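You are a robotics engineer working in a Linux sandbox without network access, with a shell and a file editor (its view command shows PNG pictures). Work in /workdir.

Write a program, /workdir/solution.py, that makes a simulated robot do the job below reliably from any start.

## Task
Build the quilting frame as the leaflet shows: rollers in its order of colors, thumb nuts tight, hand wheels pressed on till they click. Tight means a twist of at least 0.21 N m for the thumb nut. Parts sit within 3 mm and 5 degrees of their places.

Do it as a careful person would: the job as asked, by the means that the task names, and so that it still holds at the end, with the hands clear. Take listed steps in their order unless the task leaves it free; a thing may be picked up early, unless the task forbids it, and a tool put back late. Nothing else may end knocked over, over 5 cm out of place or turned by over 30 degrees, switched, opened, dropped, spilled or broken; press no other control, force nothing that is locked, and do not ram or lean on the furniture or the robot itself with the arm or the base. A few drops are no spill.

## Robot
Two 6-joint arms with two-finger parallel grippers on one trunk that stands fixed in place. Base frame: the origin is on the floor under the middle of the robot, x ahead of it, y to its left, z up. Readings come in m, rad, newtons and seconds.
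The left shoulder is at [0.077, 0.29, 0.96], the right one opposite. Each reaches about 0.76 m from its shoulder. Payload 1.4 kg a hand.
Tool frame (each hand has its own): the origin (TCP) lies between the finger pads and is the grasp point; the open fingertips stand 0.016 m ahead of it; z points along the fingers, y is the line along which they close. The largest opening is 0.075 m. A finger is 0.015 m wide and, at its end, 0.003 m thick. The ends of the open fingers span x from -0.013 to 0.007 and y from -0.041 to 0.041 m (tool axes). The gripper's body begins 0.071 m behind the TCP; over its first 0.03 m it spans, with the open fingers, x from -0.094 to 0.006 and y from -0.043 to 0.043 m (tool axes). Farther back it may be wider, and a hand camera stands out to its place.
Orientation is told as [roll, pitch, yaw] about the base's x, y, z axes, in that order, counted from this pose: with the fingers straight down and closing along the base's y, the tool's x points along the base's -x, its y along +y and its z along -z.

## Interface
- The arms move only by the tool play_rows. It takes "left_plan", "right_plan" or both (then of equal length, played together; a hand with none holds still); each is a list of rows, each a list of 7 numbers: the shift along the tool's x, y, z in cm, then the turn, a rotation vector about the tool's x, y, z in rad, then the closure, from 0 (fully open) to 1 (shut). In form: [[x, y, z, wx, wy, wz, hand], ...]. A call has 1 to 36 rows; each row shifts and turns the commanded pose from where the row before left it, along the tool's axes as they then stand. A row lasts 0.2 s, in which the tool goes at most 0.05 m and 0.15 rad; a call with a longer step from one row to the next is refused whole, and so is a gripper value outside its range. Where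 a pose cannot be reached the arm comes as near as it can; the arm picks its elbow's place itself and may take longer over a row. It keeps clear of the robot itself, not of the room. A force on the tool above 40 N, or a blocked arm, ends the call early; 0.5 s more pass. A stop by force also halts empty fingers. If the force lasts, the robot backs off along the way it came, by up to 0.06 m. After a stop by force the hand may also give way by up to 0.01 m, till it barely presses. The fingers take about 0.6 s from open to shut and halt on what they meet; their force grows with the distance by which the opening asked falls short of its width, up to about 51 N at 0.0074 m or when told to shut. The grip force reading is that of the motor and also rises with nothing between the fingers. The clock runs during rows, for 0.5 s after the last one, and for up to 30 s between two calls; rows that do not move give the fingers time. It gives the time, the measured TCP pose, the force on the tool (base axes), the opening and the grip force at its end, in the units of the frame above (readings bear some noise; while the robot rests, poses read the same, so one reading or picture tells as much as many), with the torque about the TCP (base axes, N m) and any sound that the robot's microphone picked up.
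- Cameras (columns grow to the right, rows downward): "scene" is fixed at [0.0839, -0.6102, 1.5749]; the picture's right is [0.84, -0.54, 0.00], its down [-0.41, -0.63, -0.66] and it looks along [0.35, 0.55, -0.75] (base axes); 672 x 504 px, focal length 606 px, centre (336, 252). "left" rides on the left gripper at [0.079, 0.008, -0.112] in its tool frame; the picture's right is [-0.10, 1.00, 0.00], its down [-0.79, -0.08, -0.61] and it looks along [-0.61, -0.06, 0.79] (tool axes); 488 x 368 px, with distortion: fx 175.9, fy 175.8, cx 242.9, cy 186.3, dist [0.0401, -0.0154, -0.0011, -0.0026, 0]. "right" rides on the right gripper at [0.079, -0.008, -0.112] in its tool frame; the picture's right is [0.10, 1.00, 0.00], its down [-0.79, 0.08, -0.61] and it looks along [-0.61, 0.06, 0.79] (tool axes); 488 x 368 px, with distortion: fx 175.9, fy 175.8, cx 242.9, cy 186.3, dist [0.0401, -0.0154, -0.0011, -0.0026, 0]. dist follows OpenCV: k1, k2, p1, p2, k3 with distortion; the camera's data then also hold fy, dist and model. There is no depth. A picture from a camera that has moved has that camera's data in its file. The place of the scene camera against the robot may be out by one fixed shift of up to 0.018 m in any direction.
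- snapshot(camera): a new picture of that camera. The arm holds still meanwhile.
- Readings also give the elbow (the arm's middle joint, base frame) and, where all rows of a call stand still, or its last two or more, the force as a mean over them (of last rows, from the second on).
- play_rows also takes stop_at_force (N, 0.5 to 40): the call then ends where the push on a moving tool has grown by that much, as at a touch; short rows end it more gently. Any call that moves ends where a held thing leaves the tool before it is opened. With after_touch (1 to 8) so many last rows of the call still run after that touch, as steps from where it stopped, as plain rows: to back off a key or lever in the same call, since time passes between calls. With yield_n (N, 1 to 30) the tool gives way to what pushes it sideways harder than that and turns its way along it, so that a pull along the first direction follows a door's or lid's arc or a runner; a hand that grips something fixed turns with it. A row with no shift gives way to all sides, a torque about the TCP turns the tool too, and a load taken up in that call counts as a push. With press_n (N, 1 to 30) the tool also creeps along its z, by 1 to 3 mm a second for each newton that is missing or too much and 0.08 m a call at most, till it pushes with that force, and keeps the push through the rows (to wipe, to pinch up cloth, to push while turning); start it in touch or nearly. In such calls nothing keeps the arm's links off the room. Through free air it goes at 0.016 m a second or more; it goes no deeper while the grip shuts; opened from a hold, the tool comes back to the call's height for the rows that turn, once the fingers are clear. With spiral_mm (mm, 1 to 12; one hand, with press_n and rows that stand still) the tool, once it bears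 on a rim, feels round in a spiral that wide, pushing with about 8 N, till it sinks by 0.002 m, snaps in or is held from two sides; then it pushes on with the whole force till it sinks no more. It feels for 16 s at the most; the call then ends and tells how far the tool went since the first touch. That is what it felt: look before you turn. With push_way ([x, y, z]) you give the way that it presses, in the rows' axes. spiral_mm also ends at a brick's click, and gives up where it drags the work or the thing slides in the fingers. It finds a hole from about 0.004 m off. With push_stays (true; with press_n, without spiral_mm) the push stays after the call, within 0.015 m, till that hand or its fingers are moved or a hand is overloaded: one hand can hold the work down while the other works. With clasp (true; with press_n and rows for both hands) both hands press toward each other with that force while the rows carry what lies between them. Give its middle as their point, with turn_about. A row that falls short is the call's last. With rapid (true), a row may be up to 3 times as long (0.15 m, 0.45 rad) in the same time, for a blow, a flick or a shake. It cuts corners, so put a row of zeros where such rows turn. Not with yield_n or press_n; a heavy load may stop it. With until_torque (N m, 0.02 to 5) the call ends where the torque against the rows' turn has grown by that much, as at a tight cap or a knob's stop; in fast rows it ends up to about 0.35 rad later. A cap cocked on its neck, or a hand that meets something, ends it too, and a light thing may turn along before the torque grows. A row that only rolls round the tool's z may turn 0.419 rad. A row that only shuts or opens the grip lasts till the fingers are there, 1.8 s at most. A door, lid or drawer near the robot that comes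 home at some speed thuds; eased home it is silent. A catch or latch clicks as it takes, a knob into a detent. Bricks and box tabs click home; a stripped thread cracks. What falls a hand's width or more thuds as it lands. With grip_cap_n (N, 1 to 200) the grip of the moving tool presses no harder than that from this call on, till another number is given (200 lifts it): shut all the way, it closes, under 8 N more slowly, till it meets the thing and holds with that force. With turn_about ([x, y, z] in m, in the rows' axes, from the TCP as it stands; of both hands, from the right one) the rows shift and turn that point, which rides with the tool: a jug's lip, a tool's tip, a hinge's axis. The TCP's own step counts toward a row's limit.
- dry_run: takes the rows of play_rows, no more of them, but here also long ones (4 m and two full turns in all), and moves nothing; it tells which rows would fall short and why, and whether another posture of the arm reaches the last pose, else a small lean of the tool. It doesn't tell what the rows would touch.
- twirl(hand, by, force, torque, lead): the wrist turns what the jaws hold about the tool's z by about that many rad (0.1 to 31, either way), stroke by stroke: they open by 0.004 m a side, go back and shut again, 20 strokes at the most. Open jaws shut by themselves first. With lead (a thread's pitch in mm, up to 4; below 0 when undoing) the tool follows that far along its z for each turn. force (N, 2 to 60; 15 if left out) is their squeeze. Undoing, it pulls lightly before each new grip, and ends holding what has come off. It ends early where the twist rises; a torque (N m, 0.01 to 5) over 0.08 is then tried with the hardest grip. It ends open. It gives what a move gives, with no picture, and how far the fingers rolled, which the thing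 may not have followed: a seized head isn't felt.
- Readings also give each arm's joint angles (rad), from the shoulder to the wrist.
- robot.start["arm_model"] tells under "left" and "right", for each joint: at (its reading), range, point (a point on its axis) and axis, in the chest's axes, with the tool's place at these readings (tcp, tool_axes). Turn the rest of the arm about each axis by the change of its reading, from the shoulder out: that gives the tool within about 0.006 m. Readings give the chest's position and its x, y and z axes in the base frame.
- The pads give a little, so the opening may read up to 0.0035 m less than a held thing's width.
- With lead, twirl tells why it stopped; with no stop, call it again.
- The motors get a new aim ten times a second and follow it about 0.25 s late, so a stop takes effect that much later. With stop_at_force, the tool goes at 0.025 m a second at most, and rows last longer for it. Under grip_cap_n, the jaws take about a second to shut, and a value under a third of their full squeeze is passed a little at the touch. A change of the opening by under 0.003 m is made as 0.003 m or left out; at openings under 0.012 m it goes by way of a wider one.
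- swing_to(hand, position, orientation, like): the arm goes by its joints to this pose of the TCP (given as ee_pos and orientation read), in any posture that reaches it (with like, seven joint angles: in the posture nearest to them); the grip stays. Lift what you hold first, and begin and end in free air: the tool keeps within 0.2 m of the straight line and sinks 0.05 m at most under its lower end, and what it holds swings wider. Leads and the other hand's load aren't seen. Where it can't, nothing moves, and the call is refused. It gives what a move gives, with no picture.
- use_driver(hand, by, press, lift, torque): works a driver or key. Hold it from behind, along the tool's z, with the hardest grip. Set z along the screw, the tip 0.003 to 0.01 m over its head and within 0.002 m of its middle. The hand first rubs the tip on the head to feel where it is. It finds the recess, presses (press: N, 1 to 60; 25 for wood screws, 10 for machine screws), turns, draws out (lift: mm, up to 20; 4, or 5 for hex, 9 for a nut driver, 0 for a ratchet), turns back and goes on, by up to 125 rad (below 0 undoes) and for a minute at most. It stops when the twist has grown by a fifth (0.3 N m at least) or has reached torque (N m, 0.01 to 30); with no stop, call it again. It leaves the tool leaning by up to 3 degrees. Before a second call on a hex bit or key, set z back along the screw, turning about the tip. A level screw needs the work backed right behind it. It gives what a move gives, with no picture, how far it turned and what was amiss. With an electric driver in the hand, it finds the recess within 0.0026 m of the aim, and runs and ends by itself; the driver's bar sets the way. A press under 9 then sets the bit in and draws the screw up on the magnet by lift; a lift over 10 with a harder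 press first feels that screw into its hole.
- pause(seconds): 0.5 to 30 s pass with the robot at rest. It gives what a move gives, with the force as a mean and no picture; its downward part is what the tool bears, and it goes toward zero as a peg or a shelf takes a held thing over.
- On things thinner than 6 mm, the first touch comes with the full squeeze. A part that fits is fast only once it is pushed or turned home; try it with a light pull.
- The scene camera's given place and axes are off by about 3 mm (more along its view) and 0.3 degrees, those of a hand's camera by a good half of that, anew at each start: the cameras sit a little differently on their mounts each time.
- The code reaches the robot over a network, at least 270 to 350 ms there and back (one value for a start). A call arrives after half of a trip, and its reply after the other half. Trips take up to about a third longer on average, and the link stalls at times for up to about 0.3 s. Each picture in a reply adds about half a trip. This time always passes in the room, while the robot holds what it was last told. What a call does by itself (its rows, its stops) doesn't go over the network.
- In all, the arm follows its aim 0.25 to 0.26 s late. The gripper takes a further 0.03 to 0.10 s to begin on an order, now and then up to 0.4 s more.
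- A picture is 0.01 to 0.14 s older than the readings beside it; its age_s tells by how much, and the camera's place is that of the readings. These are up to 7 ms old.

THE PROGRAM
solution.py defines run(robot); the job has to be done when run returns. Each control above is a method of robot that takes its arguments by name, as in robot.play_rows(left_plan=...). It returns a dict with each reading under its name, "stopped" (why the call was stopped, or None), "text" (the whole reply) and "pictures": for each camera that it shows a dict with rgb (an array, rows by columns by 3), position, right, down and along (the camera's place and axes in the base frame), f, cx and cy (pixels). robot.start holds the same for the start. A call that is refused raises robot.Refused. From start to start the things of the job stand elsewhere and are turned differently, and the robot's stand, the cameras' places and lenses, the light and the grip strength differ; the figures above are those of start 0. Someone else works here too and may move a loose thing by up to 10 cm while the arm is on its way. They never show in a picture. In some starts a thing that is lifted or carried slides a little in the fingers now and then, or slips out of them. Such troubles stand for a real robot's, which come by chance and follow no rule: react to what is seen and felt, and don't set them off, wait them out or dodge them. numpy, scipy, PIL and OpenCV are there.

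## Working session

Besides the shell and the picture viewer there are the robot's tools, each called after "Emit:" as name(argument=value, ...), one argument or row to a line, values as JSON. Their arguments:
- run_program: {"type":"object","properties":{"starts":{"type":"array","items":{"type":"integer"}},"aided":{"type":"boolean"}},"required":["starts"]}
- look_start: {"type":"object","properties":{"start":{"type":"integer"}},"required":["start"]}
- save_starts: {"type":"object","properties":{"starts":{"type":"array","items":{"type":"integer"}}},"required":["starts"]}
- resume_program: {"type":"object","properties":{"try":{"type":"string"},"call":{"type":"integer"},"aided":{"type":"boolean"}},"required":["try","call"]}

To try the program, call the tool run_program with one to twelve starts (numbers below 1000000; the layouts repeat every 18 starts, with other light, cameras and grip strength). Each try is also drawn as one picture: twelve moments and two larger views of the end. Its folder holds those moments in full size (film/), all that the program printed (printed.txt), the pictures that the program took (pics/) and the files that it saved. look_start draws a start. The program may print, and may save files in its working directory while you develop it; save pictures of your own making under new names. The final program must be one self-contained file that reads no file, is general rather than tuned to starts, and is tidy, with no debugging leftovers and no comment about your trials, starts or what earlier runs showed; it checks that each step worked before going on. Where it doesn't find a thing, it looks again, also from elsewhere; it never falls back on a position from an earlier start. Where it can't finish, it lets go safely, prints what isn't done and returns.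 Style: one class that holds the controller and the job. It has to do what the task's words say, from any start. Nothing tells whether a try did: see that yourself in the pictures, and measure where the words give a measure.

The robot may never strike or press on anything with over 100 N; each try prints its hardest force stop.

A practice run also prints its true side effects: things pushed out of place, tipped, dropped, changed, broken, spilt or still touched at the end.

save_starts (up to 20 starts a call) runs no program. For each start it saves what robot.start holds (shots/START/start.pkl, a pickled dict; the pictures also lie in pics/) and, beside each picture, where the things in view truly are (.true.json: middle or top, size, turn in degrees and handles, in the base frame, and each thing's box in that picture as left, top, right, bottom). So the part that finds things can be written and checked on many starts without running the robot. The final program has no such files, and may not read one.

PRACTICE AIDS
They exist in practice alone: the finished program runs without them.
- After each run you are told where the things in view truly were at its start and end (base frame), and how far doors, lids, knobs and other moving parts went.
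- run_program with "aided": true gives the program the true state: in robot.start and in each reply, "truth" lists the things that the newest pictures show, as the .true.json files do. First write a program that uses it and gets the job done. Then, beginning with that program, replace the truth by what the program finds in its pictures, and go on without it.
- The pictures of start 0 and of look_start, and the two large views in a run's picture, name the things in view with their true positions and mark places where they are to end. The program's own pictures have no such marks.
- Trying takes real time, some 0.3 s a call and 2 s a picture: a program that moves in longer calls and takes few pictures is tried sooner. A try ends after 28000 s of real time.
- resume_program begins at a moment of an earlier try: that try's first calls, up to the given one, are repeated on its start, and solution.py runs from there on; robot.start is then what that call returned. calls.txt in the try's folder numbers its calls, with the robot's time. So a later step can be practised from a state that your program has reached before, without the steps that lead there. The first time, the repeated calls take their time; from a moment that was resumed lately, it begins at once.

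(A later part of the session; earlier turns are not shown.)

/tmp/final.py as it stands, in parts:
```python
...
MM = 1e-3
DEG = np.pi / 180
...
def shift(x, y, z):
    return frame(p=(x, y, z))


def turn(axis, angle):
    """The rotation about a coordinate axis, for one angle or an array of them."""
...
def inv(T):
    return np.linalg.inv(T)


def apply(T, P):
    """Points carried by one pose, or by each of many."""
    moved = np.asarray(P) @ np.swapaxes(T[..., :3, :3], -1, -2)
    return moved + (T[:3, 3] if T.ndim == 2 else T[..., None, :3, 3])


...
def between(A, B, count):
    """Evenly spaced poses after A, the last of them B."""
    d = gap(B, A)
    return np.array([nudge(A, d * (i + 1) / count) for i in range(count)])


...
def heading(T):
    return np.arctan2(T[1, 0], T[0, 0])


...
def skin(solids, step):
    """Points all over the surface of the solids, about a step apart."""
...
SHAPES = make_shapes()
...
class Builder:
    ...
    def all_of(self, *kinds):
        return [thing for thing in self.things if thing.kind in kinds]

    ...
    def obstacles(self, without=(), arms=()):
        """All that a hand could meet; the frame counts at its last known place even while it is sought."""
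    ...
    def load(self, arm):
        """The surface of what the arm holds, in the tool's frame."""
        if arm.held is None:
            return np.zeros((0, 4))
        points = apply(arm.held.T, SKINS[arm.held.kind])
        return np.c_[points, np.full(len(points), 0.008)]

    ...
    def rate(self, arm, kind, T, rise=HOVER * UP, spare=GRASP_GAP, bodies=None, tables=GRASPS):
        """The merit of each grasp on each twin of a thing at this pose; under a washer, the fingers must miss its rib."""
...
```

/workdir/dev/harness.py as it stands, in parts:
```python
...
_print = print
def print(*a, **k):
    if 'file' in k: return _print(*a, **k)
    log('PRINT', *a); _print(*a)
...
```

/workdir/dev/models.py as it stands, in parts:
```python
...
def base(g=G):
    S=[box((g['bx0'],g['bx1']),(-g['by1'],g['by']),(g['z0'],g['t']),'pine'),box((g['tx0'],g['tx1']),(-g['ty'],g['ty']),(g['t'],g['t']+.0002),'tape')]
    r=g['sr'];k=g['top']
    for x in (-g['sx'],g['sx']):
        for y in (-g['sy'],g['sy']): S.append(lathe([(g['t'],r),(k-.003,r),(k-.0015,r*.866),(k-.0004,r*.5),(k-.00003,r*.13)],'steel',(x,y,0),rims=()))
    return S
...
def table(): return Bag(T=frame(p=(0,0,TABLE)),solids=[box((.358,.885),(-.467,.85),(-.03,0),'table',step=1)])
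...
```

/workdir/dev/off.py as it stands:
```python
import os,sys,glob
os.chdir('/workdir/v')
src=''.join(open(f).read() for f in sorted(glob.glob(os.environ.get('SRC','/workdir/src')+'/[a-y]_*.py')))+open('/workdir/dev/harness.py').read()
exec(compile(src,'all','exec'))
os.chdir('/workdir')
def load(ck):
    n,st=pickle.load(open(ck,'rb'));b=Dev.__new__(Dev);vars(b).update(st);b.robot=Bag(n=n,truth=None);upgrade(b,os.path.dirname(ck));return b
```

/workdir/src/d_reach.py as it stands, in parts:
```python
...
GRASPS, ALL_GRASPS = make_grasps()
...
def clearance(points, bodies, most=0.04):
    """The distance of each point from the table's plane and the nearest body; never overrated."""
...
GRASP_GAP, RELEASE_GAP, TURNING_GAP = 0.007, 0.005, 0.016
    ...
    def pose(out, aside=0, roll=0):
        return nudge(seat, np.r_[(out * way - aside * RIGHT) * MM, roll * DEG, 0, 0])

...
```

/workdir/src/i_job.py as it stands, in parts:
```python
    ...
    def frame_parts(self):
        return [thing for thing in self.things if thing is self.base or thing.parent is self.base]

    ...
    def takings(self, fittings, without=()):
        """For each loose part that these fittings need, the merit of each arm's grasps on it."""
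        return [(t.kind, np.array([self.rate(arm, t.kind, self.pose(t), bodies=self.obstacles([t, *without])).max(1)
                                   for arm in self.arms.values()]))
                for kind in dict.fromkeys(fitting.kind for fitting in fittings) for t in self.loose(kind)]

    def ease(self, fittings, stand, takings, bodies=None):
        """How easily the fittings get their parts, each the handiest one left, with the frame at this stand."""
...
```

```bash
cd /workdir && python3 - <<'E'
import pickle,numpy as np
np.set_printoptions(precision=4,suppress=True,linewidth=200)
for run,lo,hi in (('035_start130',524,528),('037_start146',671,671)):
  rec=pickle.load(open(f'/workdir/runs/{run}/rec.pkl','rb'))
  for n,name,kw,r in rec:
    if lo<=n<=hi and name=='play_rows':
        print(n,r['t'],len(kw.get('left_plan',[])),len(kw.get('right_plan',[])),'L',np.array(r['left_ee_pos']),r['left_ft_force'],r['left_opening'],'R',np.array(r['right_ee_pos']),r['right_ft_force'],r['right_opening'],r['stopped'])
        for t in r.get('truth') or []:
            if t['name'] in('cap rail','washer') or 'roller' in t['name']: print('     ',t['name'],t['centre'],t['yaw'],t.get('tilt',''),t['foot_top_z'])
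print(np.array(kw['right_plan']) if 0 else '')
for n,name,kw,r in rec:
    if n==671: print(np.array(kw['right_plan']), r['text'][:1500])
E
grep -n '"rail"' src/b_shapes.py src/d_reach.py | cut -c1-220
```

```text
524 1163.4 0 6 L [0.4968 0.0906 0.83  ] [0.8, 0.8, 0.0] 0.0324 R [ 0.4645 -0.1169  0.832 ] [-0.1, -0.3, 2.4] 0.0338 None
      cap rail [0.516, 0.083, 0.822] -100.0 9 [0.813, 0.831]
      cap rail [0.485, -0.116, 0.82] -99.0 0 [0.813, 0.827]
      orange roller [0.444, -0.013, 0.806] -10.0 90 [0.791, 0.821]
      white roller [0.5, -0.023, 0.806] 170.0 90 [0.789, 0.824]
      blue roller [0.558, -0.031, 0.806] -9.0 90 [0.789, 0.824]
      washer [0.393, -0.1, 0.828] -40.0 0 [0.827, 0.829]
      washer [0.426, 0.098, 0.83] -52.0 9 [0.826, 0.833]
      washer [0.575, -0.13, 0.828] -52.0 0 [0.827, 0.829]
      washer [0.609, 0.067, 0.831] -43.0 9 [0.827, 0.834]
525 1165.0 3 3 L [0.4969 0.0905 0.83  ] [3.1, -1.3, 0.7] 0.0191 R [ 0.4641 -0.1162  0.8312] [-7.8, -2.8, 2.2] 0.0191 None
      cap rail [0.516, 0.083, 0.823] -100.0 1 [0.815, 0.832]
      cap rail [0.485, -0.116, 0.82] -99.0 0 [0.813, 0.827]
      orange roller [0.444, -0.013, 0.806] -10.0 90 [0.791, 0.821]
      white roller [0.5, -0.023, 0.806] 170.0 90 [0.789, 0.824]
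      blue roller [0.558, -0.031, 0.806] -9.0 90 [0.789, 0.824]
      washer [0.393, -0.1, 0.828] -40.0 0 [0.827, 0.829]
      washer [0.426, 0.098, 0.83] -52.0 1 [0.829, 0.831]
      washer [0.575, -0.13, 0.828] -52.0 0 [0.827, 0.829]
      washer [0.609, 0.066, 0.832] -44.0 1 [0.831, 0.834]
526 1167.7 9 9 L [0.4675 0.1069 0.8277] [10.6, -5.2, 2.9] 0.0191 R [ 0.4594 -0.1015  0.8313] [2.1, -2.4, 4.6] 0.0191 None
      cap rail [0.49, 0.1, 0.823] -92.0 2 [0.813, 0.832]
      cap rail [0.483, -0.1, 0.82] -92.0 0 [0.813, 0.828]
      orange roller [0.43, -0.006, 0.806] -2.0 90 [0.791, 0.821]
      white roller [0.488, -0.008, 0.806] 178.0 90 [0.789, 0.824]
      blue roller [0.546, -0.008, 0.806] -2.0 90 [0.789, 0.824]
      washer [0.39, -0.098, 0.828] -32.0 0 [0.827, 0.829]
      washer [0.398, 0.102, 0.829] -45.0 2 [0.827, 0.83]
      washer [0.576, -0.104, 0.829] -44.0 0 [0.827, 0.83]
      washer [0.583, 0.095, 0.833] -36.0 2 [0.831, 0.834]
527 1169.3 4 4 L [0.46   0.1107 0.8279] [9.4, -6.8, 1.0] 0.0191 R [ 0.4581 -0.098   0.8307] [7.3, -1.6, 5.6] 0.0191 None
      cap rail [0.482, 0.104, 0.823] -90.0 2 [0.813, 0.832]
      cap rail [0.482, -0.096, 0.82] -90.0 1 [0.813, 0.827]
      orange roller [0.427, -0.004, 0.806] 0.0 90 [0.791, 0.821]
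      white roller [0.484, -0.004, 0.806] 180.0 90 [0.789, 0.824]
      blue roller [0.542, -0.002, 0.806] 0.0 90 [0.789, 0.824]
      washer [0.39, -0.097, 0.828] -30.0 1 [0.827, 0.829]
      washer [0.39, 0.103, 0.829] -43.0 2 [0.827, 0.83]
      washer [0.575, -0.097, 0.828] -43.0 1 [0.827, 0.829]
      washer [0.576, 0.102, 0.833] -34.0 2 [0.831, 0.834]
528 1171.0 4 4 L [0.4622 0.1084 0.8303] [-4.7, 1.4, 0.7] 0.0191 R [ 0.4595 -0.0993  0.8314] [6.9, 1.3, 3.8] 0.0191 None
      cap rail [0.482, 0.104, 0.825] -90.0 2 [0.816, 0.834]
      cap rail [0.482, -0.096, 0.82] -90.0 1 [0.813, 0.827]
      orange roller [0.427, -0.004, 0.806] 0.0 90 [0.791, 0.821]
      white roller [0.484, -0.004, 0.806] 180.0 90 [0.789, 0.824]
      blue roller [0.542, -0.002, 0.806] 0.0 90 [0.789, 0.824]
      washer [0.39, -0.097, 0.828] -30.0 1 [0.827, 0.829]
      washer [0.39, 0.103, 0.831] -43.0 2 [0.83, 0.833]
      washer [0.575, -0.097, 0.828] -43.0 1 [0.827, 0.829]
      washer [0.576, 0.102, 0.835] -34.0 2 [0.833, 0.836]
671 1490.2 3 3 L [0.4772 0.0649 0.8331] [-6.9, 3.6, 0.1] 0.0192 R [ 0.5493 -0.1155  0.8355] [1.7, 0.8, 1.8] 0.0192 None
      cap rail [0.57, -0.113, 0.826] -69.0 1 [0.817, 0.835]
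      cap rail [0.497, 0.073, 0.82] -69.0 0 [0.813, 0.827]
      orange roller [0.481, -0.046, 0.806] 21.0 90 [0.791, 0.821]
      white roller [0.535, -0.025, 0.806] -159.0 90 [0.791, 0.821]
      blue roller [0.59, -0.005, 0.807] 21.0 89 [0.791, 0.824]
      washer [0.482, -0.151, 0.901] 35.0 100 [0.886, 0.917]
      washer [0.584, 0.107, 0.828] -11.0 0 [0.827, 0.829]
      washer [0.654, -0.075, 0.846] 30.0 61 [0.832, 0.86]
      washer [0.411, 0.041, 0.828] -17.0 0 [0.827, 0.829]

[[-0.  0.  0.  0. -0. -0.  1.]
 [ 0.  0.  0.  0.  0.  0.  1.]
 [ 0.  0.  0.  0.  0.  0.  1.]] t: 1490.2
left_ee_pos: [0.4772, 0.0649, 0.8331]
left_orientation: [0.004, -0.26, 0.333]
left_ft_force: [-6.9, 3.6, 0.1]
left_mean force: [-5.58, 3.77, -0.23]
left_wrist_torque: [-0.04, -0.01, -0.02]
left_opening: 0.0192
left_gripper_force: 59.0
left_joint angles: [0.513, 0.862, 0.0, 1.164, 0.944, 1.766, 0.831]
left_elbow: [0.2521, 0.1919, 1.132]
right_ee_pos: [0.5493, -0.1155, 0.8355]
right_orientation: [-0.044, -0.364, 0.417]
right_ft_force: [1.7, 0.8, 1.8]
right_mean force: [1.86, 0.61, 3.78]
right_wrist_torque: [0.0, 0.01, -0.05]
right_opening: 0.0192
right_gripper_force: 59.1
right_joint angles: [0.372, 0.918, 0.0, 1.072, 0.785, 1.597, -0.042]
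right_elbow: [0.2741, -0.2159, 1.1199]
left joints allow a turn about the tool's z of: [2.967, -1.222]
right joints allow a turn about the tool's z of: [2.094, -1.92]
chest position: [0.0, 0.0001, 0.9601]
chest axes: [[1.0, 0.0, 0.0001], [0.0, 1.0, 0.0], [-0.0001, 0.0, 1.0]]
src/b_shapes.py:114:        "rail": [box(both(0.108), both(0.01), (0, RAIL_HEIGHT), "walnut")]
src/b_shapes.py:150:ROLLS = {"cheek": (0, 90), "rail": (0, 90), "nut": (0, 48.5, 90, 180), "wheel": (0, 53, 90, 180)}
src/d_reach.py:29:        "rail": low_grasps(0.02, 0.003, 0.006, places=(-0.04, -0.02, 0, 0.02, 0.04), tilts=(0, 45)),
src/d_reach.py:43:        "rail": low_grasps(RAIL_HEIGHT, 0.0115, 0.004, places=(-0.03, 0, 0.03), tilts=(0, 25), **either,
src/d_reach.py:44:                           within=inv(LIES["rail"][1]) @ shift(0, -RAIL_HEIGHT / 2, 0)),
src/d_reach.py:62:TWINS = {"cheek": turn(Z, np.array([0, np.pi])), "rail": turn(Z, np.array([0, np.pi])),
src/d_reach.py:66:DROPS = {"cheek": [(90, 90)], "rail": [(45, 0), (90, 90)], **dict.fromkeys(("nut", "wheel"), [(20, 0), (90, 90), (105, 90)])}
src/d_reach.py:155:INVENTORY = ({"base": 1}, {"leaflet": 1, "orange": 1, "blue": 1, "cheek": 2, "rail": 2},
src/d_reach.py:158:PARTS = ("base", "cheek", *COLORS, "rail", "washer", "nut", "wheel")
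src/d_reach.py:199:    rails = [fitting("rail", shift(0, side * STUD_Y, CHEEK_TOP), 32,
```

```bash
cd /workdir && sed -n 1,155p src/d_reach.py
```

```text
# ---------------------------------------------------------------- grasps and free space

def grasps(width, height, ahead, places=(0,), flips=(0,), tilts=(0, 55), within=np.eye(4), widest=STROKE, sink=0, back=0):
    """Tool poses in a thing's frame: the fingers cross its middle plane at the height and reach ahead beyond that.

    They open no wider than widest, hold the thing nearer to their back edge by back, and go down by sink at the
    last, onto what the thing lies on.
    """
    return [(within @ pointing((x, 0, height(tilt)), flip, tilt) @ shift(-back, 0, ahead - FINGERTIP),
             width, widest, sink, 0.25 * min(tilt ** 2, 1) + 4 * abs(x) + 200 * sink)
            for x, flip, tilt in itertools.product(places, flips, np.arange(tilts[0], tilts[1] + 1, 5) * DEG)]


def low_grasps(width, floor, ahead, **more):
    """Grasps whose lowest corner stays at the floor height."""
    return grasps(width, lambda tilt: floor + ahead * np.cos(tilt) + 0.007 * abs(np.sin(tilt)), ahead, **more)


def grasp_table(rows):
    fields = [("pose", float, (4, 4))] + [(name, float) for name in ("width", "widest", "sink", "cost")]
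    return np.array(rows, fields).view(np.recarray)


def make_grasps():
    """For each part its usual grasps, and those with the further ones that take it when it has fallen over."""
    either = dict(flips=(0, np.pi))
    usual = {
        "cheek": grasps(0.02, lambda tilt: 0.036, 0.012, places=(-0.03, 0, 0.03)),
        "rail": low_grasps(0.02, 0.003, 0.006, places=(-0.04, -0.02, 0, 0.02, 0.04), tilts=(0, 45)),
        "washer": [row for tilt in range(0, 56, 5) for row in
                   grasps(0.022, lambda _: 0.001, 0.0045, tilts=(tilt, tilt), back=0.003 * np.sin(tilt * DEG))],
        "nut": low_grasps(0.0266, 0.0035, 0.006),
        "wheel": low_grasps(0.0306, 0.003, 0.005, tilts=(-30, 55)),
    }
    for tilt in (0, 10, 20, 30, 40, 50, 55):
        corner = shift(max(0.007 * np.cos(tilt * DEG) - MM / np.tan(max(tilt, 1) * DEG), 0), 0, 0)
        usual["washer"] += low_grasps(0.022, 0.002, 0, tilts=(tilt, tilt), within=corner, sink=0.004)
    for color in COLORS:
        usual[color] = grasps(0.025, lambda tilt: 0, 0.006, places=(-0.04, -0.02, 0, 0.02, 0.04), tilts=(0, 45), **either)
    further = {
        "cheek": low_grasps(CHEEK_HEIGHT, 0.003, 0.006, places=both(0.029), tilts=(0, 45), **either,
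                            within=inv(LIES["cheek"][1]) @ shift(0, -CHEEK_HEIGHT / 2, 0)),
        "rail": low_grasps(RAIL_HEIGHT, 0.0115, 0.004, places=(-0.03, 0, 0.03), tilts=(0, 25), **either,
                           within=inv(LIES["rail"][1]) @ shift(0, -RAIL_HEIGHT / 2, 0)),
    }
    for x in both(0.029):
        tooth = shift(x, 0, 0) @ turn(Z, 90 * DEG)
        further["cheek"] += low_grasps(0.0448, 0.0445, 0.004, tilts=(-50, 80), within=tooth, widest=0.0535)
    for kind, width in (("nut", 0.0266), ("wheel", 0.0306)):
        further[kind] = [row for within in (np.eye(4), inv(LIES[kind][-1]))
                         for row in low_grasps(width, 0.003, 0.005, tilts=(-90, 90), within=within)]
    return ({kind: grasp_table(rows) for kind, rows in usual.items()},
            {kind: grasp_table(rows + further.get(kind, [])) for kind, rows in usual.items()})


def jaws_for(grasp, spare):
    return np.minimum(grasp.width + 2 * spare, grasp.widest)


FINGERTIP = 0.016
GRASPS, ALL_GRASPS = make_grasps()
TWINS = {"cheek": turn(Z, np.array([0, np.pi])), "rail": turn(Z, np.array([0, np.pi])),
         **dict.fromkeys(ROUND, turn(Z, np.arange(0, 360, 10) * DEG)),
         **dict.fromkeys(COLORS, turn(X, np.arange(-50, 51, 10) * DEG))}
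# How a fallen part may be laid down besides upright: its roll as it is let go, and the roll at which it comes to rest.
DROPS = {"cheek": [(90, 90)], "rail": [(45, 0), (90, 90)], **dict.fromkeys(("nut", "wheel"), [(20, 0), (90, 90), (105, 90)])}


def padded(solids, step, margin):
    """Surface points, each with the distance that it likes to keep from other things."""
    points = skin(solids, step)
    return np.c_[points, np.full(len(points), margin)]


def tip_poses(tilts, rolls):
    """Tool poses in which the lowest edge of the shut fingers lies at the origin."""
    poses = np.array([pointing((0, 0, 0), 0, tilt * DEG) @ turn(Z, roll * DEG) for tilt in tilts for roll in rolls])
    corners = list(itertools.product((-0.006, 0.007), both(0.003), [FINGERTIP]))
    poses[:, :3, 3] -= [tips[tips[:, 2] < tips[:, 2].min() + MM].mean(0) for tips in apply(poses, corners)]
    return poses


FINGER_SKINS = {side: np.vstack([padded(solids[:1], 0.005, 0.005), padded(solids[1:], 0.011, 0.009)])
                for side, solids in FINGERS.items()}
HAND_SKIN = np.vstack([padded(PALM, 0.013, 0.012), padded(LENS, 0.008, 0.01)])
HAND_CORNERS = np.vstack([PALM[0].corners, LENS[0].corners])
LIMB_SKINS = {i: padded(solids, 0.035, 0.025) for i, solids in LIMBS.items()}
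HOOKS, BACKING = tip_poses(range(0, 71, 5), (-90, 0, 90)), tip_poses(range(-30, 46, 5), (0,))
ELBOW_ROOM = np.array([0.2, 0.2, 0.35, 0.15, 0.2, 0.15])


def clearance(points, bodies, most=0.04):
    """The distance of each point from the table's plane and the nearest body; never overrated."""
    distance = np.minimum(points[:, 2] - TABLE, most)
    low = np.flatnonzero(points[:, 2] < TABLE + 0.15)
    for T, solids in bodies:
        corners = apply(T, np.vstack([solid.corners for solid in solids]))
        first, last = corners.min(0) - most, corners.max(0) + most
        near = low if last[2] < TABLE + 0.15 else np.arange(len(points))
        for k in (Y, X, Z):
            near = near[np.abs(points[near, k] - (first[k] + last[k]) / 2) < (last[k] - first[k]) / 2]
        local = apply(inv(T), points[near])
        for solid in solids:
            close = norm(local - solid.centre) < solid.radius + most
            depth = (local[close] @ solid.planes[:, :3].T + solid.planes[:, 3]).max(1)
            distance[near[close]] = np.minimum(distance[near[close]], depth)
    return distance


def room(root, angles, opening, bodies, load=np.zeros((0, 4)), extra=0):
    """For each posture, the least distance of arm and load from the bodies, as a share of the distance liked."""
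    frames = links(root, angles)
    parts = [(frames[-1], np.vstack([HAND_SKIN, load]))] + [(frames[i], points) for i, points in LIMB_SKINS.items()]
    for side, points in FINGER_SKINS.items():
        parts.append((frames[-1].copy(), points))
        parts[-1][0][:, :3, 3] += side / 2 * np.reshape(opening, (-1, 1)) * frames[-1][:, :3, Y]
    points = np.concatenate([apply(T, part[:, :3]) for T, part in parts], 1)
    liked = np.concatenate([part[:, 3] for _, part in parts]) + extra
    return (clearance(points.reshape(-1, 3), bodies).reshape(len(angles), -1) / liked).min(1)


def limits(arm):
    """The readings between which both the joints themselves and their readings stay in range."""
    return JOINT_LOW - np.minimum(arm.joints.T, 0), JOINT_HIGH - np.maximum(arm.joints.T, 0)


def comfort(arm, angles):
    """How far the postures keep from the joints' limits, as a share of what is liked."""
    low, high = limits(arm)
    return (np.minimum(angles - low, high - angles) / ELBOW_ROOM).min(-1)


def levers(root, angles, point, force, torque=0):
    """The torque that each joint gives for a force at a point and a torque, for one posture or many."""
    return np.stack([np.sum((np.cross(point - F[..., :3, 3], force) + torque) * F[..., :3, k], -1)
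                     for F, k in zip(links(root, angles), JOINT_AXES)], -1)


def longest_run(good):
    """The length and first index of the longest run of true values round a circle."""
    lengths = [np.argmin(np.r_[np.roll(good, -i), False]) for i in range(len(good))]
    return max(lengths), int(np.argmax(lengths))


HOVER, LOW_HOVER = 0.07, 0.035
GRASP_GAP, RELEASE_GAP, TURNING_GAP = 0.007, 0.005, 0.016
# The ways past obstacles: the hand's least height, how far it is drawn in, and how far it is led aside.
DETOURS = [(0, 0, 0), (0.15, 0, 0), (0.19, 0, 0), (0.19, 0.05, 0), (0.23, 0.05, 0), (0.23, 0.12, 0), (0.28, 0.16, 0),
           (0.19, 0, 0.07), (0.19, 0, -0.07)]
UP, RIGHT = np.array([0.0, 0, 1]), np.array([0.0, -1, 0])


# ---------------------------------------------------------------- the job

INVENTORY = ({"base": 1}, {"leaflet": 1, "orange": 1, "blue": 1, "cheek": 2, "rail": 2},
```

```bash
cd /workdir && cat > dev/q71.py <<'E'
exec(open('/workdir/dev/off.py').read())
for run in sys.argv[1:]:
    b=load(f'runs/{run}/ck_k4.pkl'); t=b.all_of('blue')[0]; f=b.stages[1][2]; base=b.pose(b.base)
    _print(run,'base',base[:3,3],heading(base)/DEG,'blue',t.T[:3,3],heading(t.T)/DEG,'near',b.table.near)
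    for a in b.arms.values():
        _print(a.name,'root',a.root.T[:3,3],'joints',a.joints.T/DEG)
    a=b.arms['left']; bodies=b.obstacles([t])
    for name,m in [('take',b.rate(a,'blue',t.T,bodies=bodies)),('take free',b.rate(a,'blue',t.T)),('give',b.rate(a,'blue',base@f.goal,base[:3,:3]@f.rise,RELEASE_GAP,bodies)),('give free',b.rate(a,'blue',base@f.goal,base[:3,:3]@f.rise,RELEASE_GAP))]:
        _print(name,m.max(1).round(2))
    a=b.arms['right']
    for name,m in [('R take',b.rate(a,'blue',t.T,bodies=bodies)),('R give',b.rate(a,'blue',base@f.goal,base[:3,:3]@f.rise,RELEASE_GAP,bodies))]:
        _print(name,m.max(1).round(2))
_print([(round(g.pose[0,3]*1e3),round(np.arccos(-g.pose[2,2])/DEG*np.sign(g.pose[0,2]))) for g in GRASPS['blue']])
E
python3 dev/q71.py 037_start141 037_start143; grep -h "SLIDE" runs/037*/log.txt runs/035*/log.txt | grep "t=2[0-9][0-9] \|t=1[0-9][0-9] " | cut -c1-100
```

```text
037_start141 base [ 0.515 -0.022  0.74 ] -16.656409247513412 blue [0.569 0.226 0.76 ] -0.2835819484495768 near 0.3590000000000002
left root [0.032 0.307 0.96 ] joints [-0.069  1.862 -1.938 -4.707  0.418 -4.089]
right root [ 0.069 -0.293  0.957] joints [ 0.025  0.931 -0.019  3.32   0.126 -0.489]
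take [-0.63  0.23  0.99  1.    1.    1.    1.    1.    1.    1.   -3.3  -3.77 -3.65 -4.11 -4.05 -4.47 -4.76 -4.96 -5.36 -5.72 -0.58 -0.55  0.13  1.    1.    1.    1.    1.    1.    1.   -3.38 -3.75 -3.62
 -4.04 -4.1  -4.42 -4.8  -4.92 -5.33 -5.74 -0.57 -0.55 -0.55  0.32  1.    1.    1.    1.    1.    1.   -3.51 -3.66 -3.71 -3.98 -4.16 -4.38 -4.8  -4.89 -5.31 -5.72 -0.55 -0.55 -0.55 -0.55  0.5   1.
  1.    1.    1.    1.   -3.63 -3.58 -3.79 -3.92 -4.22 -4.34 -4.76 -4.86 -5.28 -5.7  -0.55 -0.55 -0.55 -0.55 -0.33  0.66  1.    1.    1.    1.   -3.75 -3.5  -3.87 -3.87 -4.28 -4.3  -4.73 -4.88 -5.26
 -5.68]
take free [-0.63  0.31  0.99  1.    1.    1.    1.    1.    1.    1.   -3.3  -3.77 -3.65 -4.11 -4.05 -4.47 -4.76 -4.96 -5.36 -5.72 -0.58 -0.55  0.5   1.    1.    1.    1.    1.    1.    1.   -3.38 -3.75 -3.62
 -4.04 -4.1  -4.42 -4.8  -4.92 -5.33 -5.74 -0.57 -0.55 -0.55  0.71  1.    1.    1.    1.    1.    1.   -3.51 -3.66 -3.71 -3.98 -4.16 -4.38 -4.8  -4.89 -5.31 -5.72 -0.55 -0.55 -0.55 -0.55  0.91  1.
  1.    1.    1.    1.   -3.63 -3.58 -3.79 -3.92 -4.22 -4.34 -4.76 -4.86 -5.28 -5.7  -0.55 -0.55 -0.55 -0.55 -0.33  0.94  1.    1.    1.    1.   -3.75 -3.5  -3.87 -3.87 -4.28 -4.3  -4.73 -4.88 -5.26
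 -5.68]
give [ 0.35  0.09 -0.01 -0.17 -0.18 -0.39 -0.86 -1.27 -1.75 -2.29  0.19  0.14  0.05 -0.11  0.32  0.66  0.82  0.61  0.48  0.18  0.68  0.38 -0.01 -0.17 -0.34 -0.14 -0.58 -1.02 -1.49 -2.02  0.18  0.14  0.04
  0.31  0.67  0.91  0.82  0.61  0.48  0.18  0.88  0.71  0.38 -0.17 -0.34 -0.05 -0.3  -0.76 -1.22 -1.74  0.18  0.14  0.26  0.66  0.92  0.92  0.82  0.6   0.48  0.17  0.88  0.88  0.71  0.35 -0.33 -0.48
 -0.17 -0.49 -0.94 -1.45  0.18  0.2   0.64  0.92  0.92  0.91  0.81  0.6   0.48  0.17  0.89  0.88  0.88  0.7   0.3  -0.48 -0.56 -0.18 -0.67 -1.15  0.18  0.59  0.89  0.92  0.91  0.91  0.81  0.6   0.47
  0.33]
give free [ 0.84  0.81  0.59  0.32 -0.   -0.39 -0.86 -1.27 -1.75 -2.29  0.85  0.89  0.89  0.89  0.89  0.89  0.89  0.92  0.91  0.91  0.85  0.84  0.78  0.53  0.23 -0.14 -0.58 -1.02 -1.49 -2.02  0.87  0.89  0.89
  0.89  0.89  0.91  0.92  0.91  0.91  0.91  0.88  0.85  0.83  0.74  0.46  0.12 -0.3  -0.76 -1.22 -1.74  0.89  0.89  0.89  0.89  0.92  0.92  0.91  0.91  0.91  0.9   0.88  0.88  0.84  0.81  0.68  0.37
 -0.02 -0.49 -0.94 -1.45  0.89  0.89  0.89  0.92  0.92  0.91  0.91  0.91  0.91  0.9   0.89  0.88  0.88  0.84  0.8   0.61  0.26 -0.18 -0.67 -1.15  0.89  0.89  0.89  0.92  0.91  0.91  0.91  0.91  0.9
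  0.9 ]
R take [-0.56 -0.56 -0.56 -0.56 -0.56 -0.56 -0.56 -0.56 -0.56 -0.56 -0.96 -1.27 -1.61 -1.88 -2.1  -2.33 -2.6  -2.91 -3.37 -3.85 -0.56 -0.56 -0.56 -0.56 -0.56 -0.56 -0.56 -0.56 -0.56 -0.15 -1.11 -1.42 -1.6
 -1.96 -2.23 -2.47 -2.73 -3.01 -3.4  -3.88 -0.56 -0.56 -0.56 -0.56 -0.56 -0.56 -0.12 -0.56 -0.03 -0.56 -1.26 -1.56 -1.67 -1.95 -2.32 -2.6  -2.85 -3.13 -3.44 -3.92 -0.55 -0.56 -0.56 -0.56 -0.56 -0.56
 -0.56 -0.56 -0.56 -0.56 -1.4  -1.7  -1.8  -1.94 -2.32 -2.7  -2.97 -3.24 -3.54 -3.95 -0.55 -0.55 -0.55 -0.56 -0.56 -0.56 -0.56 -0.56 -0.56 -0.56 -1.54 -1.83 -1.92 -2.04 -2.31 -2.7  -3.08 -3.35 -3.64
 -3.98]
R give [ 0.94  0.96  0.96  0.98  0.98  0.98  0.98  0.98  0.98  0.97 -1.09 -1.26 -1.46 -1.73 -2.1  -2.48 -2.88 -3.29 -3.72 -4.16  0.94  0.94  0.96  0.96  0.98  0.98  0.98  0.98  0.98  0.98 -1.3  -1.47 -1.65
 -1.86 -2.1  -2.5  -2.9  -3.32 -3.75 -4.2   0.63  0.94  0.95  0.96  0.98  0.98  0.98  0.98  0.98  0.98 -1.36 -1.66 -1.83 -2.03 -2.26 -2.51 -2.92 -3.34 -3.78 -4.23  0.2   0.72  0.94  0.96  0.96  0.98
  0.98  0.98  0.98  0.98 -1.39 -1.66 -2.01 -2.2  -2.42 -2.65 -2.93 -3.36 -3.8  -4.26 -0.03  0.15  0.79  0.94  0.96  0.96  0.98  0.98  0.98  0.98 -1.57 -1.66 -1.98 -2.34 -2.57 -2.8  -3.05 -3.38 -3.82
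 -4.28]
037_start143 base [ 0.531 -0.033  0.74 ] -16.76856061958371 blue [0.586 0.226 0.76 ] 1.7607012668840527 near 0.3670000000000002
left root [0.059 0.305 0.962] joints [ 0.292  0.903 -0.302 -1.57  -1.235  4.693]
right root [ 0.076 -0.301  0.959] joints [-0.086  0.999  0.193  2.788  1.874 -0.501]
take [-0.54  0.73  1.    1.    1.    1.    1.    1.    1.    1.   -3.51 -3.64 -3.85 -3.84 -4.2  -4.24 -4.55 -4.76 -5.15 -5.36 -0.54 -0.07  0.83  1.    1.    1.    1.    1.    1.    1.   -3.66 -3.55 -3.96
 -3.78 -4.19 -4.21 -4.51 -4.74 -5.15 -5.34 -0.54 -0.54 -0.22  0.94  1.    1.    1.    1.    1.    1.   -3.79 -3.46 -3.94 -3.85 -4.14 -4.18 -4.47 -4.72 -5.14 -5.32 -0.54 -0.54 -0.54  0.11  0.88  1.
  1.    1.    1.    1.   -3.93 -3.55 -3.87 -3.93 -4.09 -4.16 -4.44 -4.7  -5.14 -5.31 -0.54 -0.54 -0.54 -0.54 -0.12  0.87  1.    1.    1.    1.   -4.05 -3.66 -3.8  -4.01 -4.04 -4.13 -4.47 -4.68 -5.14
 -5.3 ]
take free [-0.54  0.95  1.    1.    1.    1.    1.    1.    1.    1.   -3.51 -3.64 -3.85 -3.84 -4.2  -4.24 -4.55 -4.76 -5.15 -5.36 -0.54 -0.07  0.97  1.    1.    1.    1.    1.    1.    1.   -3.66 -3.55 -3.96
 -3.78 -4.19 -4.21 -4.51 -4.74 -5.15 -5.34 -0.54 -0.54  0.27  0.97  1.    1.    1.    1.    1.    1.   -3.79 -3.46 -3.94 -3.85 -4.14 -4.18 -4.47 -4.72 -5.14 -5.32 -0.54 -0.54 -0.54  0.58  0.99  1.
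  1.    1.    1.    1.   -3.93 -3.55 -3.87 -3.93 -4.09 -4.16 -4.44 -4.7  -5.14 -5.31 -0.54 -0.54 -0.54 -0.54  0.83  0.99  1.    1.    1.    1.   -4.05 -3.66 -3.8  -4.01 -4.04 -4.13 -4.47 -4.68 -5.14
 -5.3 ]
give [ 0.56  0.13  0.   -0.16 -0.33 -0.21 -0.53 -0.92 -1.4  -1.95  0.18  0.14  0.04  0.1   0.6   0.9   0.81  0.6   0.48  0.17  0.87  0.59  0.12 -0.16 -0.33 -0.48 -0.24 -0.67 -1.14 -1.69  0.18  0.14  0.04
  0.59  0.91  0.91  0.81  0.6   0.48  0.17  0.89  0.89  0.59  0.07 -0.33 -0.47 -0.11 -0.49 -0.87 -1.41  0.18  0.13  0.55  0.9   0.91  0.91  0.81  0.6   0.47  0.17  0.89  0.89  0.89  0.56 -0.02 -0.47
 -0.56 -0.17 -0.66 -1.12  0.18  0.5   0.87  0.91  0.91  0.91  0.81  0.6   0.47  0.16  0.89  0.89  0.89  0.88  0.51 -0.19 -0.55 -0.65 -0.43 -0.82  0.43  0.84  0.91  0.91  0.91  0.91  0.81  0.59  0.47
  0.32]
give free [ 0.85  0.85  0.81  0.7   0.37 -0.03 -0.53 -0.92 -1.4  -1.95  0.85  0.88  0.88  0.88  0.88  0.9   0.91  0.91  0.91  0.9   0.87  0.85  0.85  0.81  0.6   0.22 -0.24 -0.67 -1.14 -1.69  0.88  0.88  0.88
  0.88  0.91  0.91  0.91  0.91  0.9   0.9   0.89  0.89  0.85  0.85  0.81  0.47  0.04 -0.49 -0.87 -1.41  0.88  0.88  0.88  0.9   0.91  0.91  0.91  0.9   0.9   0.9   0.89  0.89  0.89  0.85  0.84  0.73
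  0.33 -0.17 -0.66 -1.12  0.88  0.88  0.88  0.91  0.91  0.91  0.91  0.9   0.9   0.9   0.89  0.89  0.89  0.88  0.85  0.83  0.61  0.15 -0.43 -0.82  0.88  0.88  0.91  0.91  0.91  0.91  0.9   0.9   0.9
  0.89]
R take [-0.56 -0.57 -0.57 -0.57 -0.57 -0.57 -0.57 -0.57 -0.57 -0.57 -1.25 -1.55 -1.66 -1.97 -2.34 -2.61 -2.87 -3.15 -3.46 -3.94 -0.56 -0.56 -0.57 -0.57 -0.57 -0.57 -0.04 -0.57 -0.57 -0.57 -1.4  -1.69 -1.8
 -1.96 -2.34 -2.72 -2.99 -3.27 -3.57 -3.97 -0.56 -0.56 -0.56 -0.57 -0.57 -0.57 -0.57 -0.57 -0.57 -0.57 -1.54 -1.83 -1.93 -2.05 -2.33 -2.72 -3.1  -3.38 -3.67 -4.   -0.56 -0.56 -0.56 -0.56 -0.57 -0.57
 -0.57 -0.57 -0.57 -0.57 -1.59 -1.94 -2.05 -2.17 -2.33 -2.72 -3.12 -3.48 -3.77 -4.08 -0.56 -0.56 -0.56 -0.56 -0.56 -0.57 -0.57 -0.57 -0.57 -0.57 -1.72 -1.91 -2.17 -2.28 -2.41 -2.73 -3.13 -3.54 -3.87
 -4.17]
R give [ 0.93  0.96  0.96  0.98  0.98  0.98  0.98  0.98  0.98  0.97 -1.04 -1.21 -1.4  -1.67 -2.04 -2.43 -2.82 -3.23 -3.66 -4.1   0.94  0.93  0.96  0.96  0.98  0.98  0.98  0.98  0.98  0.98 -1.25 -1.41 -1.59
 -1.8  -2.05 -2.44 -2.84 -3.26 -3.69 -4.14  0.38  0.94  0.94  0.96  0.96  0.98  0.98  0.98  0.98  0.98 -1.33 -1.6  -1.78 -1.97 -2.19 -2.46 -2.86 -3.29 -3.72 -4.17  0.2   0.49  0.94  0.94  0.96  0.96
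  0.98  0.98  0.98  0.98 -1.34 -1.63 -1.95 -2.14 -2.35 -2.59 -2.88 -3.31 -3.75 -4.2  -0.56  0.15  0.58  0.94  0.94  0.96  0.96  0.98  0.98  0.98 -1.52 -1.61 -1.95 -2.3  -2.51 -2.73 -2.98 -3.33 -3.77
 -4.23]
[(-40, 0), (-41, 5), (-42, 10), (-43, 15), (-43, 20), (-44, 25), (-45, 30), (-46, 35), (-46, 40), (-47, 45), (-40, 0), (-39, -5), (-38, -10), (-37, -15), (-37, -20), (-36, -25), (-35, -30), (-34, -35), (-34, -40), (-33, -45), (-20, 0), (-21, 5), (-22, 10), (-23, 15), (-23, 20), (-24, 25), (-25, 30), (-26, 35), (-26, 40), (-27, 45), (-20, 0), (-19, -5), (-18, -10), (-17, -15), (-17, -20), (-16, -25), (-15, -30), (-14, -35), (-14, -40), (-13, -45), (0, 0), (-1, 5), (-2, 10), (-3, 15), (-3, 20), (-4, 25), (-5, 30), (-6, 35), (-6, 40), (-7, 45), (0, 0), (1, -5), (2, -10), (3, -15), (3, -20), (4, -25), (5, -30), (6, -35), (6, -40), (7, -45), (20, 0), (19, 5), (18, 10), (17, 15), (17, 20), (16, 25), (15, 30), (14, 35), (14, 40), (13, 45), (20, 0), (21, -5), (22, -10), (23, -15), (23, -20), (24, -25), (25, -30), (26, -35), (26, -40), (27, -45), (40, 0), (39, 5), (38, 10), (37, 15), (37, 20), (36, 25), (35, 30), (34, 35), (34, 40), (33, 45), (40, 0), (41, -5), (42, -10), (43, -15), (43, -20), (44, -25), (45, -30), (46, -35), (46, -40), (47, -45)]
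[86 t=211 w=463] SLIDE (array([ 0.518, -0.023]), -18) [0.7]
[83 t=211 w=468] SLIDE (array([ 0.521, -0.012]), -18) [0.73]
[102 t=262 w=511] SLIDE (array([ 0.513, -0.04 ]), -18) [0.38]
[84 t=212 w=452] SLIDE (array([ 0.512, -0.02 ]), -18) [0.16]
[84 t=209 w=456] SLIDE (array([ 0.525, -0.002]), -18) [0.55]
[109 t=249 w=527] SLIDE (array([ 0.527, -0.032]), -18) [0.18]
[102 t=285 w=566] SLIDE (array([ 0.517, -0.035]), -18) [0.35]
[84 t=212 w=431] SLIDE (array([ 0.527, -0.036]), -18) [0.53]
[108 t=269 w=535] SLIDE (array([ 0.515, -0.032]), -24) [0.69]
[84 t=214 w=475] SLIDE (array([ 0.525, -0.015]), -24) [0.68]
[97 t=229 w=487] SLIDE (array([ 0.507, -0.032]), -18) [0.45]
[86 t=215 w=526] SLIDE (array([ 0.519, -0.038]), -18) [0.31]
[87 t=217 w=501] SLIDE (array([ 0.507, -0.036]), -24) [0.7]
[99 t=284 w=641] SLIDE (array([ 0.53 , -0.031]), -18) [0.58]
[93 t=232 w=522] SLIDE (array([ 0.523, -0.026]), -24) [0.68]
[87 t=220 w=479] SLIDE (array([ 0.508, -0.036]), -18) [0.45]
[87 t=217 w=481] SLIDE (array([ 0.511, -0.025]), -18) [0.71]
[85 t=212 w=527] SLIDE (array([ 0.51 , -0.036]), -18) [0.47]
[82 t=205 w=489] SLIDE (array([ 0.512, -0.009]), -18) [0.72]
[83 t=207 w=478] SLIDE (array([ 0.526, -0.051]), -18) [0.72]
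[99 t=270 w=625] SLIDE (array([ 0.393, -0.382]), -47) [0.97]
```

```bash
cd /workdir && sed -n 85,150p src/b_shapes.py; sed -n 155,210p src/d_reach.py
```

```text
def both(half, middle=0):
    return middle - half, middle + half


def skin(solids, step):
    """Points all over the surface of the solids, about a step apart."""
    points = []
    for a, b, c in np.concatenate([solid.faces for solid in solids]):
        n = int(np.ceil(2 * norm(np.array([b - a, c - a, c - b])).max() / step))
        u, v = np.triu_indices(n + 1)
        points.append(a + u[:, None] / n * (b - a) + (n - v[:, None]) / n * (c - a))
    points = np.vstack(points)
    corners = np.vstack([solid.corners for solid in solids if len(solid.corners) < 20] + [np.zeros((0, 3))])
    return np.vstack([corners, points[np.unique(np.rint(points / step), axis=0, return_index=True)[1]]])


def make_shapes():
    """The solids of each kind of thing. Long things lie along x; a roller's origin is on its axis."""
    stud = [(BOARD_TOP, 0.0029), (STUD_TOP - 0.0025, 0.0029), (STUD_TOP - 0.0006, 0.0022), (STUD_TOP + 0.0004, 0.0006)]
    teeth = np.r_[-0.108, np.ravel([both(0.0066, x) for x in NOTCHES]), 0.108].reshape(-1, 2)
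    sill = CHEEK_HEIGHT - NOTCH_DEPTH
    axle = turn(Y, 90 * DEG)
    shapes = {
        "base": [box(both(0.1124), both(0.1248), (0.005, BOARD_TOP), "pine"),
                 box((-0.1067, -0.0907), both(0.08), (BOARD_TOP, BOARD_TOP + 0.2 * MM), "tape")]
        + [lathe(stud, "steel", shift(x, y, 0), rims=()) for x in both(STUD_X) for y in both(STUD_Y)],
        "cheek": [box(both(0.108), both(0.01), (0, sill), "beech")]
        + [box(x, both(0.01), (sill, CHEEK_HEIGHT), "beech") for x in teeth]
        + [spot(0.0038, x, CHEEK_HEIGHT) for x in both(STUD_X)],
        "rail": [box(both(0.108), both(0.01), (0, RAIL_HEIGHT), "walnut")]
        + [spot(0.0038, x, RAIL_HEIGHT) for x in both(STUD_X)],
        "washer": [rod(0, WASHER_HEIGHT, 0.011, "zinc"), spot(0.0035, 0, WASHER_HEIGHT, "unknown")],
        "nut": [rod(0, HUB, 0.008, "black"), rod(HUB, NUT_HEIGHT, 0.0133, "black"),
                spot(0.0031, 0, NUT_HEIGHT), spot(0.0031, 0, 0)],
        "wheel": [rod(0, HUB, 0.011, "red"), lathe([(HUB, 0.0158), (0.0155, 0.0158), (WHEEL_HEIGHT, 0.0146)], "red"),
                  spot(0.0063, 0, 0, "unknown")],
        "cradle": [box(both(0.115), both(0.075), (0, PLATE_TOP), "pine")]
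        + [box(both(0.005, x), both(0.075), (PLATE_TOP, 0.014), "pine") for x in both(0.1)]
        + [box(both(0.005, x), both(0.003, y), (0.014, 0.023), "pine")
           for x in both(0.1) for middle in SLOTS for y in both(0.01, middle)],
        "strip": [box(both(0.105), both(0.022), (0, PLATE_TOP), "pine"),
                  box(both(0.1), both(0.0025), (PLATE_TOP, RIB_TOP), "pine")],
        "leaflet": [box((0, 0.001), both(LEAFLET_WIDTH / 2), (0.003, LEAFLET_LENGTH), "white", turn(Y, LEAFLET_LEAN))],
    }
    for color in COLORS:
        shapes[color] = [rod(LONG_END, SHORT_END, JOURNAL, "pine", axle), rod(-0.0888, 0.0888, 0.0115, "pine", axle),
                         rod(-0.0797, 0.0797, 0.0125, color, axle)]
    return shapes


def make_finger(side):
    """One finger with its slide, its pad in the plane y = 0."""
    tip = [(x, y, 0.016) for x in (-0.006, 0.007) for y in (0, 0.003)]
    knuckle = [(-0.026, 0, -0.017), (-0.02, 0.004, -0.017), (0.007, 0, -0.017), (0.007, 0.007, -0.017)]
    root = [(-0.094, 0, -0.06), (0.008, 0, -0.06), (0.009, 0.026, -0.058), (-0.094, 0.024, -0.06)]
    slide = list(itertools.product((-0.094, 0.005), (-0.02, 0.024), (-0.075, -0.06)))
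    return [hull(np.array(part) * (1, side, 1), "robot") for part in (tip + knuckle, knuckle + root, slide)]


def resting(solids, roll):
    """The pose of a thing that lies on the table, rolled by this many degrees."""
    T = turn(X, roll * DEG)
    return shift(0, 0, -min(apply(T, solid.corners)[:, 2].min() for solid in solids)) @ T


ROLLS = {"cheek": (0, 90), "rail": (0, 90), "nut": (0, 48.5, 90, 180), "wheel": (0, 53, 90, 180)}
INVENTORY = ({"base": 1}, {"leaflet": 1, "orange": 1, "blue": 1, "cheek": 2, "rail": 2},
             {"cradle": 1, "white": 1, "strip": 1, "wheel": 3, "nut": 4, "washer": 4})
SWEEPS = ((0.19, (-20, 15, -20, 20, -15, 10)), (0.12, (20, -20, 20, -15, 25, -20, 30)), (0.26, (0, -40, 40, -40, 0, 30)))
PARTS = ("base", "cheek", *COLORS, "rail", "washer", "nut", "wheel")
HOLDERS = {"washer": ("strip", (0.11, 0.008), [shift(x, 0, RIB_TOP) for x in (-0.081, -0.027, 0.027, 0.081)]),
           "white": ("cradle", (0.03, 0.07), [shift(0, y, CRADLE_AXIS) for y in SLOTS])}
CHEEK_TOP = BOARD_TOP + CHEEK_HEIGHT
RAIL_TOP = CHEEK_TOP + RAIL_HEIGHT
FLOORS = (0, BOARD_TOP, CHEEK_TOP, RAIL_TOP)
AXLE_HEIGHT = CHEEK_TOP - NOTCH_DEPTH + JOURNAL
STUDS = list(itertools.product((STUD_X, -STUD_X), (STUD_Y, -STUD_Y)))
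THREAD, PITCH, TIGHT = 0.006, 0.001, 0.21
BORE = 0.014
MISSES = ((0, 0), (1, 0), (-1, 0), (0, 1), (0, -1), (2, 0), (-2, 0), (1, -1), (-1, 1), (1, 1), (-1, -1))


def fitting(kind, seat, entry, steps, short=0, way=UP):
    """A part's seat on the base and the poses that lead there.

    The part meets the frame at the distance entry along the way, and is let go short of the seat. Each step is that
    distance, a shift to the left (all in mm) and a roll in degrees that lifts the part's left end.
    """
    def pose(out, aside=0, roll=0):
        return nudge(seat, np.r_[(out * way - aside * RIGHT) * MM, roll * DEG, 0, 0])

    first = np.atleast_1d(steps[0])
    return Bag(kind=kind, seat=seat, way=way, goal=pose(short), rest=pose(short * (kind == "nut")),
               entry=entry * MM, rise=(entry - short + 20) * MM * way,
               approach=[pose(first[0] + out, *first[1:]) for out in (15, 7, 3)],
               steps=[pose(*np.atleast_1d(step)) for step in steps], thing=None, done=False)


def make_stages(colors):
    """The leaflet's steps; those of one stage are done with the frame at one stand.

    A roller dips its left end between the cheeks and slides up to the left one, so that its right end clears too.
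    A rail leans outward on its studs to pass the ends of the rollers.
    """
    cheeks = [fitting("cheek", shift(0, y, BOARD_TOP), 87, [92, 89, 86, 83, 79, 70, 50, 30, 12, 4, -1])
              for y in (STUD_Y, -STUD_Y)]
    rollers = [fitting(color, shift(x, 0, AXLE_HEIGHT) @ turn(Z, 90 * DEG), 18,
                       [(26, -3, -3), (22, -3, -3), (18, -3, -3), (14, -3, -3),
                        (14, 3, -3), (10, 3, -2), (5, 0, -1), (1, -1), (-1, -1)])
               for color, x in zip(colors, NOTCHES)]
    rails = [fitting("rail", shift(0, side * STUD_Y, CHEEK_TOP), 32,
                     [37, 34, 31, 28, 24, *((out, 4.5 * side) for out in (14, 7, 2, -1.5)), -1.5]) for side in (1, -1)]
    washers = [fitting("washer", shift(x, y, RAIL_TOP), 18, [23, 20, 17, 14, 11, 8], short=8) for x, y in STUDS]
    nuts = [fitting("nut", shift(x, y, RAIL_TOP + WASHER_HEIGHT), 16, [21, 18, 15, 12, 8, 4], short=6) for x, y in STUDS]
    wheels = [fitting("wheel", shift(x, LONG_END + BORE, AXLE_HEIGHT) @ turn(X, 90 * DEG), 14, [18, 15, 13, 10, 7, 3], way=RIGHT)
              for x in NOTCHES[::-1]]
    return [cheeks, rollers, rails + washers, nuts[::2], nuts[1::2], wheels]
```

```bash
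cd /workdir && cat > dev/q72.py <<'E'
exec(open('/workdir/dev/off.py').read())
def stands(self, xs, ys, yaws, gapmin=0.012, over=0):
    now = self.pose(self.base)
    rim = skin(SHAPES["base"][:1], 0.012)
    rim = rim[np.any(np.abs(rim[:, :2]) > (0.11, 0.122), 1)] + (0, 0, 0.01)
    bodies = [(shift(0, 0, 0.01) @ T, solids) for T, solids in self.obstacles(self.frame_parts())]
    least = min(gapmin, clearance(apply(now, rim), bodies).min() - MM)
    middle = apply(inv(self.table.T), self.home[:3, 3])
    for x, y, yaw in itertools.product(xs, ys, yaws):
        T = self.table.T @ shift(*(middle + (x, y, 0))) @ turn(Z, yaw * DEG)
        points = apply(between(now, T, 7), rim)
        inside = apply(inv(self.table.T), points[-1])[:, 0].min() > self.table.near - over
        if inside and clearance(points.reshape(-1, 3), bodies).min() > least:
            yield T
for run in sys.argv[1:]:
  for ck,fs in (('k2',slice(0,3)),('k4',slice(2,3))):
    b=load(f'runs/{run}/ck_{ck}.pkl'); F=b.stages[1][fs]; now=b.base.T
    for over in (0,0.04):
        res=[]; tk=b.takings(F,b.frame_parts())
        hopes=sorted([(b.ease(F,T,tk),i,T) for i,T in enumerate(stands(b,np.arange(-0.12,0.01,0.015),(0.04,0.02,0,-0.02,-0.04,-0.07),(0,-9,-18,-24,-30,-36,-42),over=over))],reverse=True)
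        for h,i,T in hopes[:25]:
            b.base.T=T; res.append((round(b.ease(F,T,b.takings(F),b.obstacles()),2),round(h,2),T[:2,3].round(3).tolist(),round(heading(T)/DEG))); b.base.T=now
        _print(run,ck,'over',over,len(hopes),sorted(res,reverse=True)[:4],flush=True)
E
export OMP_NUM_THREADS=1 OPENBLAS_NUM_THREADS=1; python3 dev/q72.py 037_start141 > v/a0.txt 2>&1 & python3 dev/q72.py 037_start143 > v/a1.txt 2>&1; wait; cat v/a0.txt v/a1.txt
```

```text
037_start141 k2 over 0 46 [(0.35, 0.41, [0.512, -0.02], -18), (0.13, 0.46, [0.527, -0.02], -18), (0.09, 0.36, [0.527, -0.04], -18), (0.07, 0.28, [0.512, -0.04], -18)]
037_start141 k2 over 0.04 98 [(0.87, 0.87, [0.482, -0.04], -30), (0.8, 0.86, [0.497, -0.04], -36), (0.78, 0.78, [0.497, -0.02], -24), (0.73, 0.85, [0.497, -0.04], -30)]
037_start141 k4 over 0 45 [(0.17, 0.65, [0.512, -0.02], -18), (0.02, 0.74, [0.527, -0.02], -18), (0.01, 0.59, [0.527, -0.04], -18), (0.01, 0.49, [0.512, -0.04], -18)]
037_start141 k4 over 0.04 98 [(0.87, 0.87, [0.482, -0.04], -30), (0.86, 0.86, [0.482, -0.02], -24), (0.85, 0.85, [0.497, -0.04], -42), (0.71, 0.83, [0.497, -0.02], -24)]
037_start143 k2 over 0 45 [(0.34, 0.65, [0.527, -0.032], -18), (0.14, 0.53, [0.527, -0.052], -18), (0.08, 0.33, [0.527, -0.082], -18), (0.02, 0.07, [0.527, -0.012], -9)]
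037_start143 k2 over 0.04 100 [(0.9, 0.9, [0.497, -0.032], -36), (0.9, 0.9, [0.497, -0.052], -36), (0.89, 0.89, [0.512, -0.032], -24), (0.89, 0.89, [0.512, -0.032], -30)]
037_start143 k4 over 0 45 [(0.36, 0.84, [0.527, -0.032], -18), (0.14, 0.48, [0.527, -0.012], -9), (0.06, 0.58, [0.542, -0.012], -9), (0.06, 0.37, [0.512, -0.012], -9)]
037_start143 k4 over 0.04 106 [(0.9, 0.9, [0.497, -0.032], -42), (0.9, 0.9, [0.497, -0.052], -42), (0.89, 0.89, [0.512, -0.032], -30), (0.89, 0.89, [0.512, -0.032], -36)]
```

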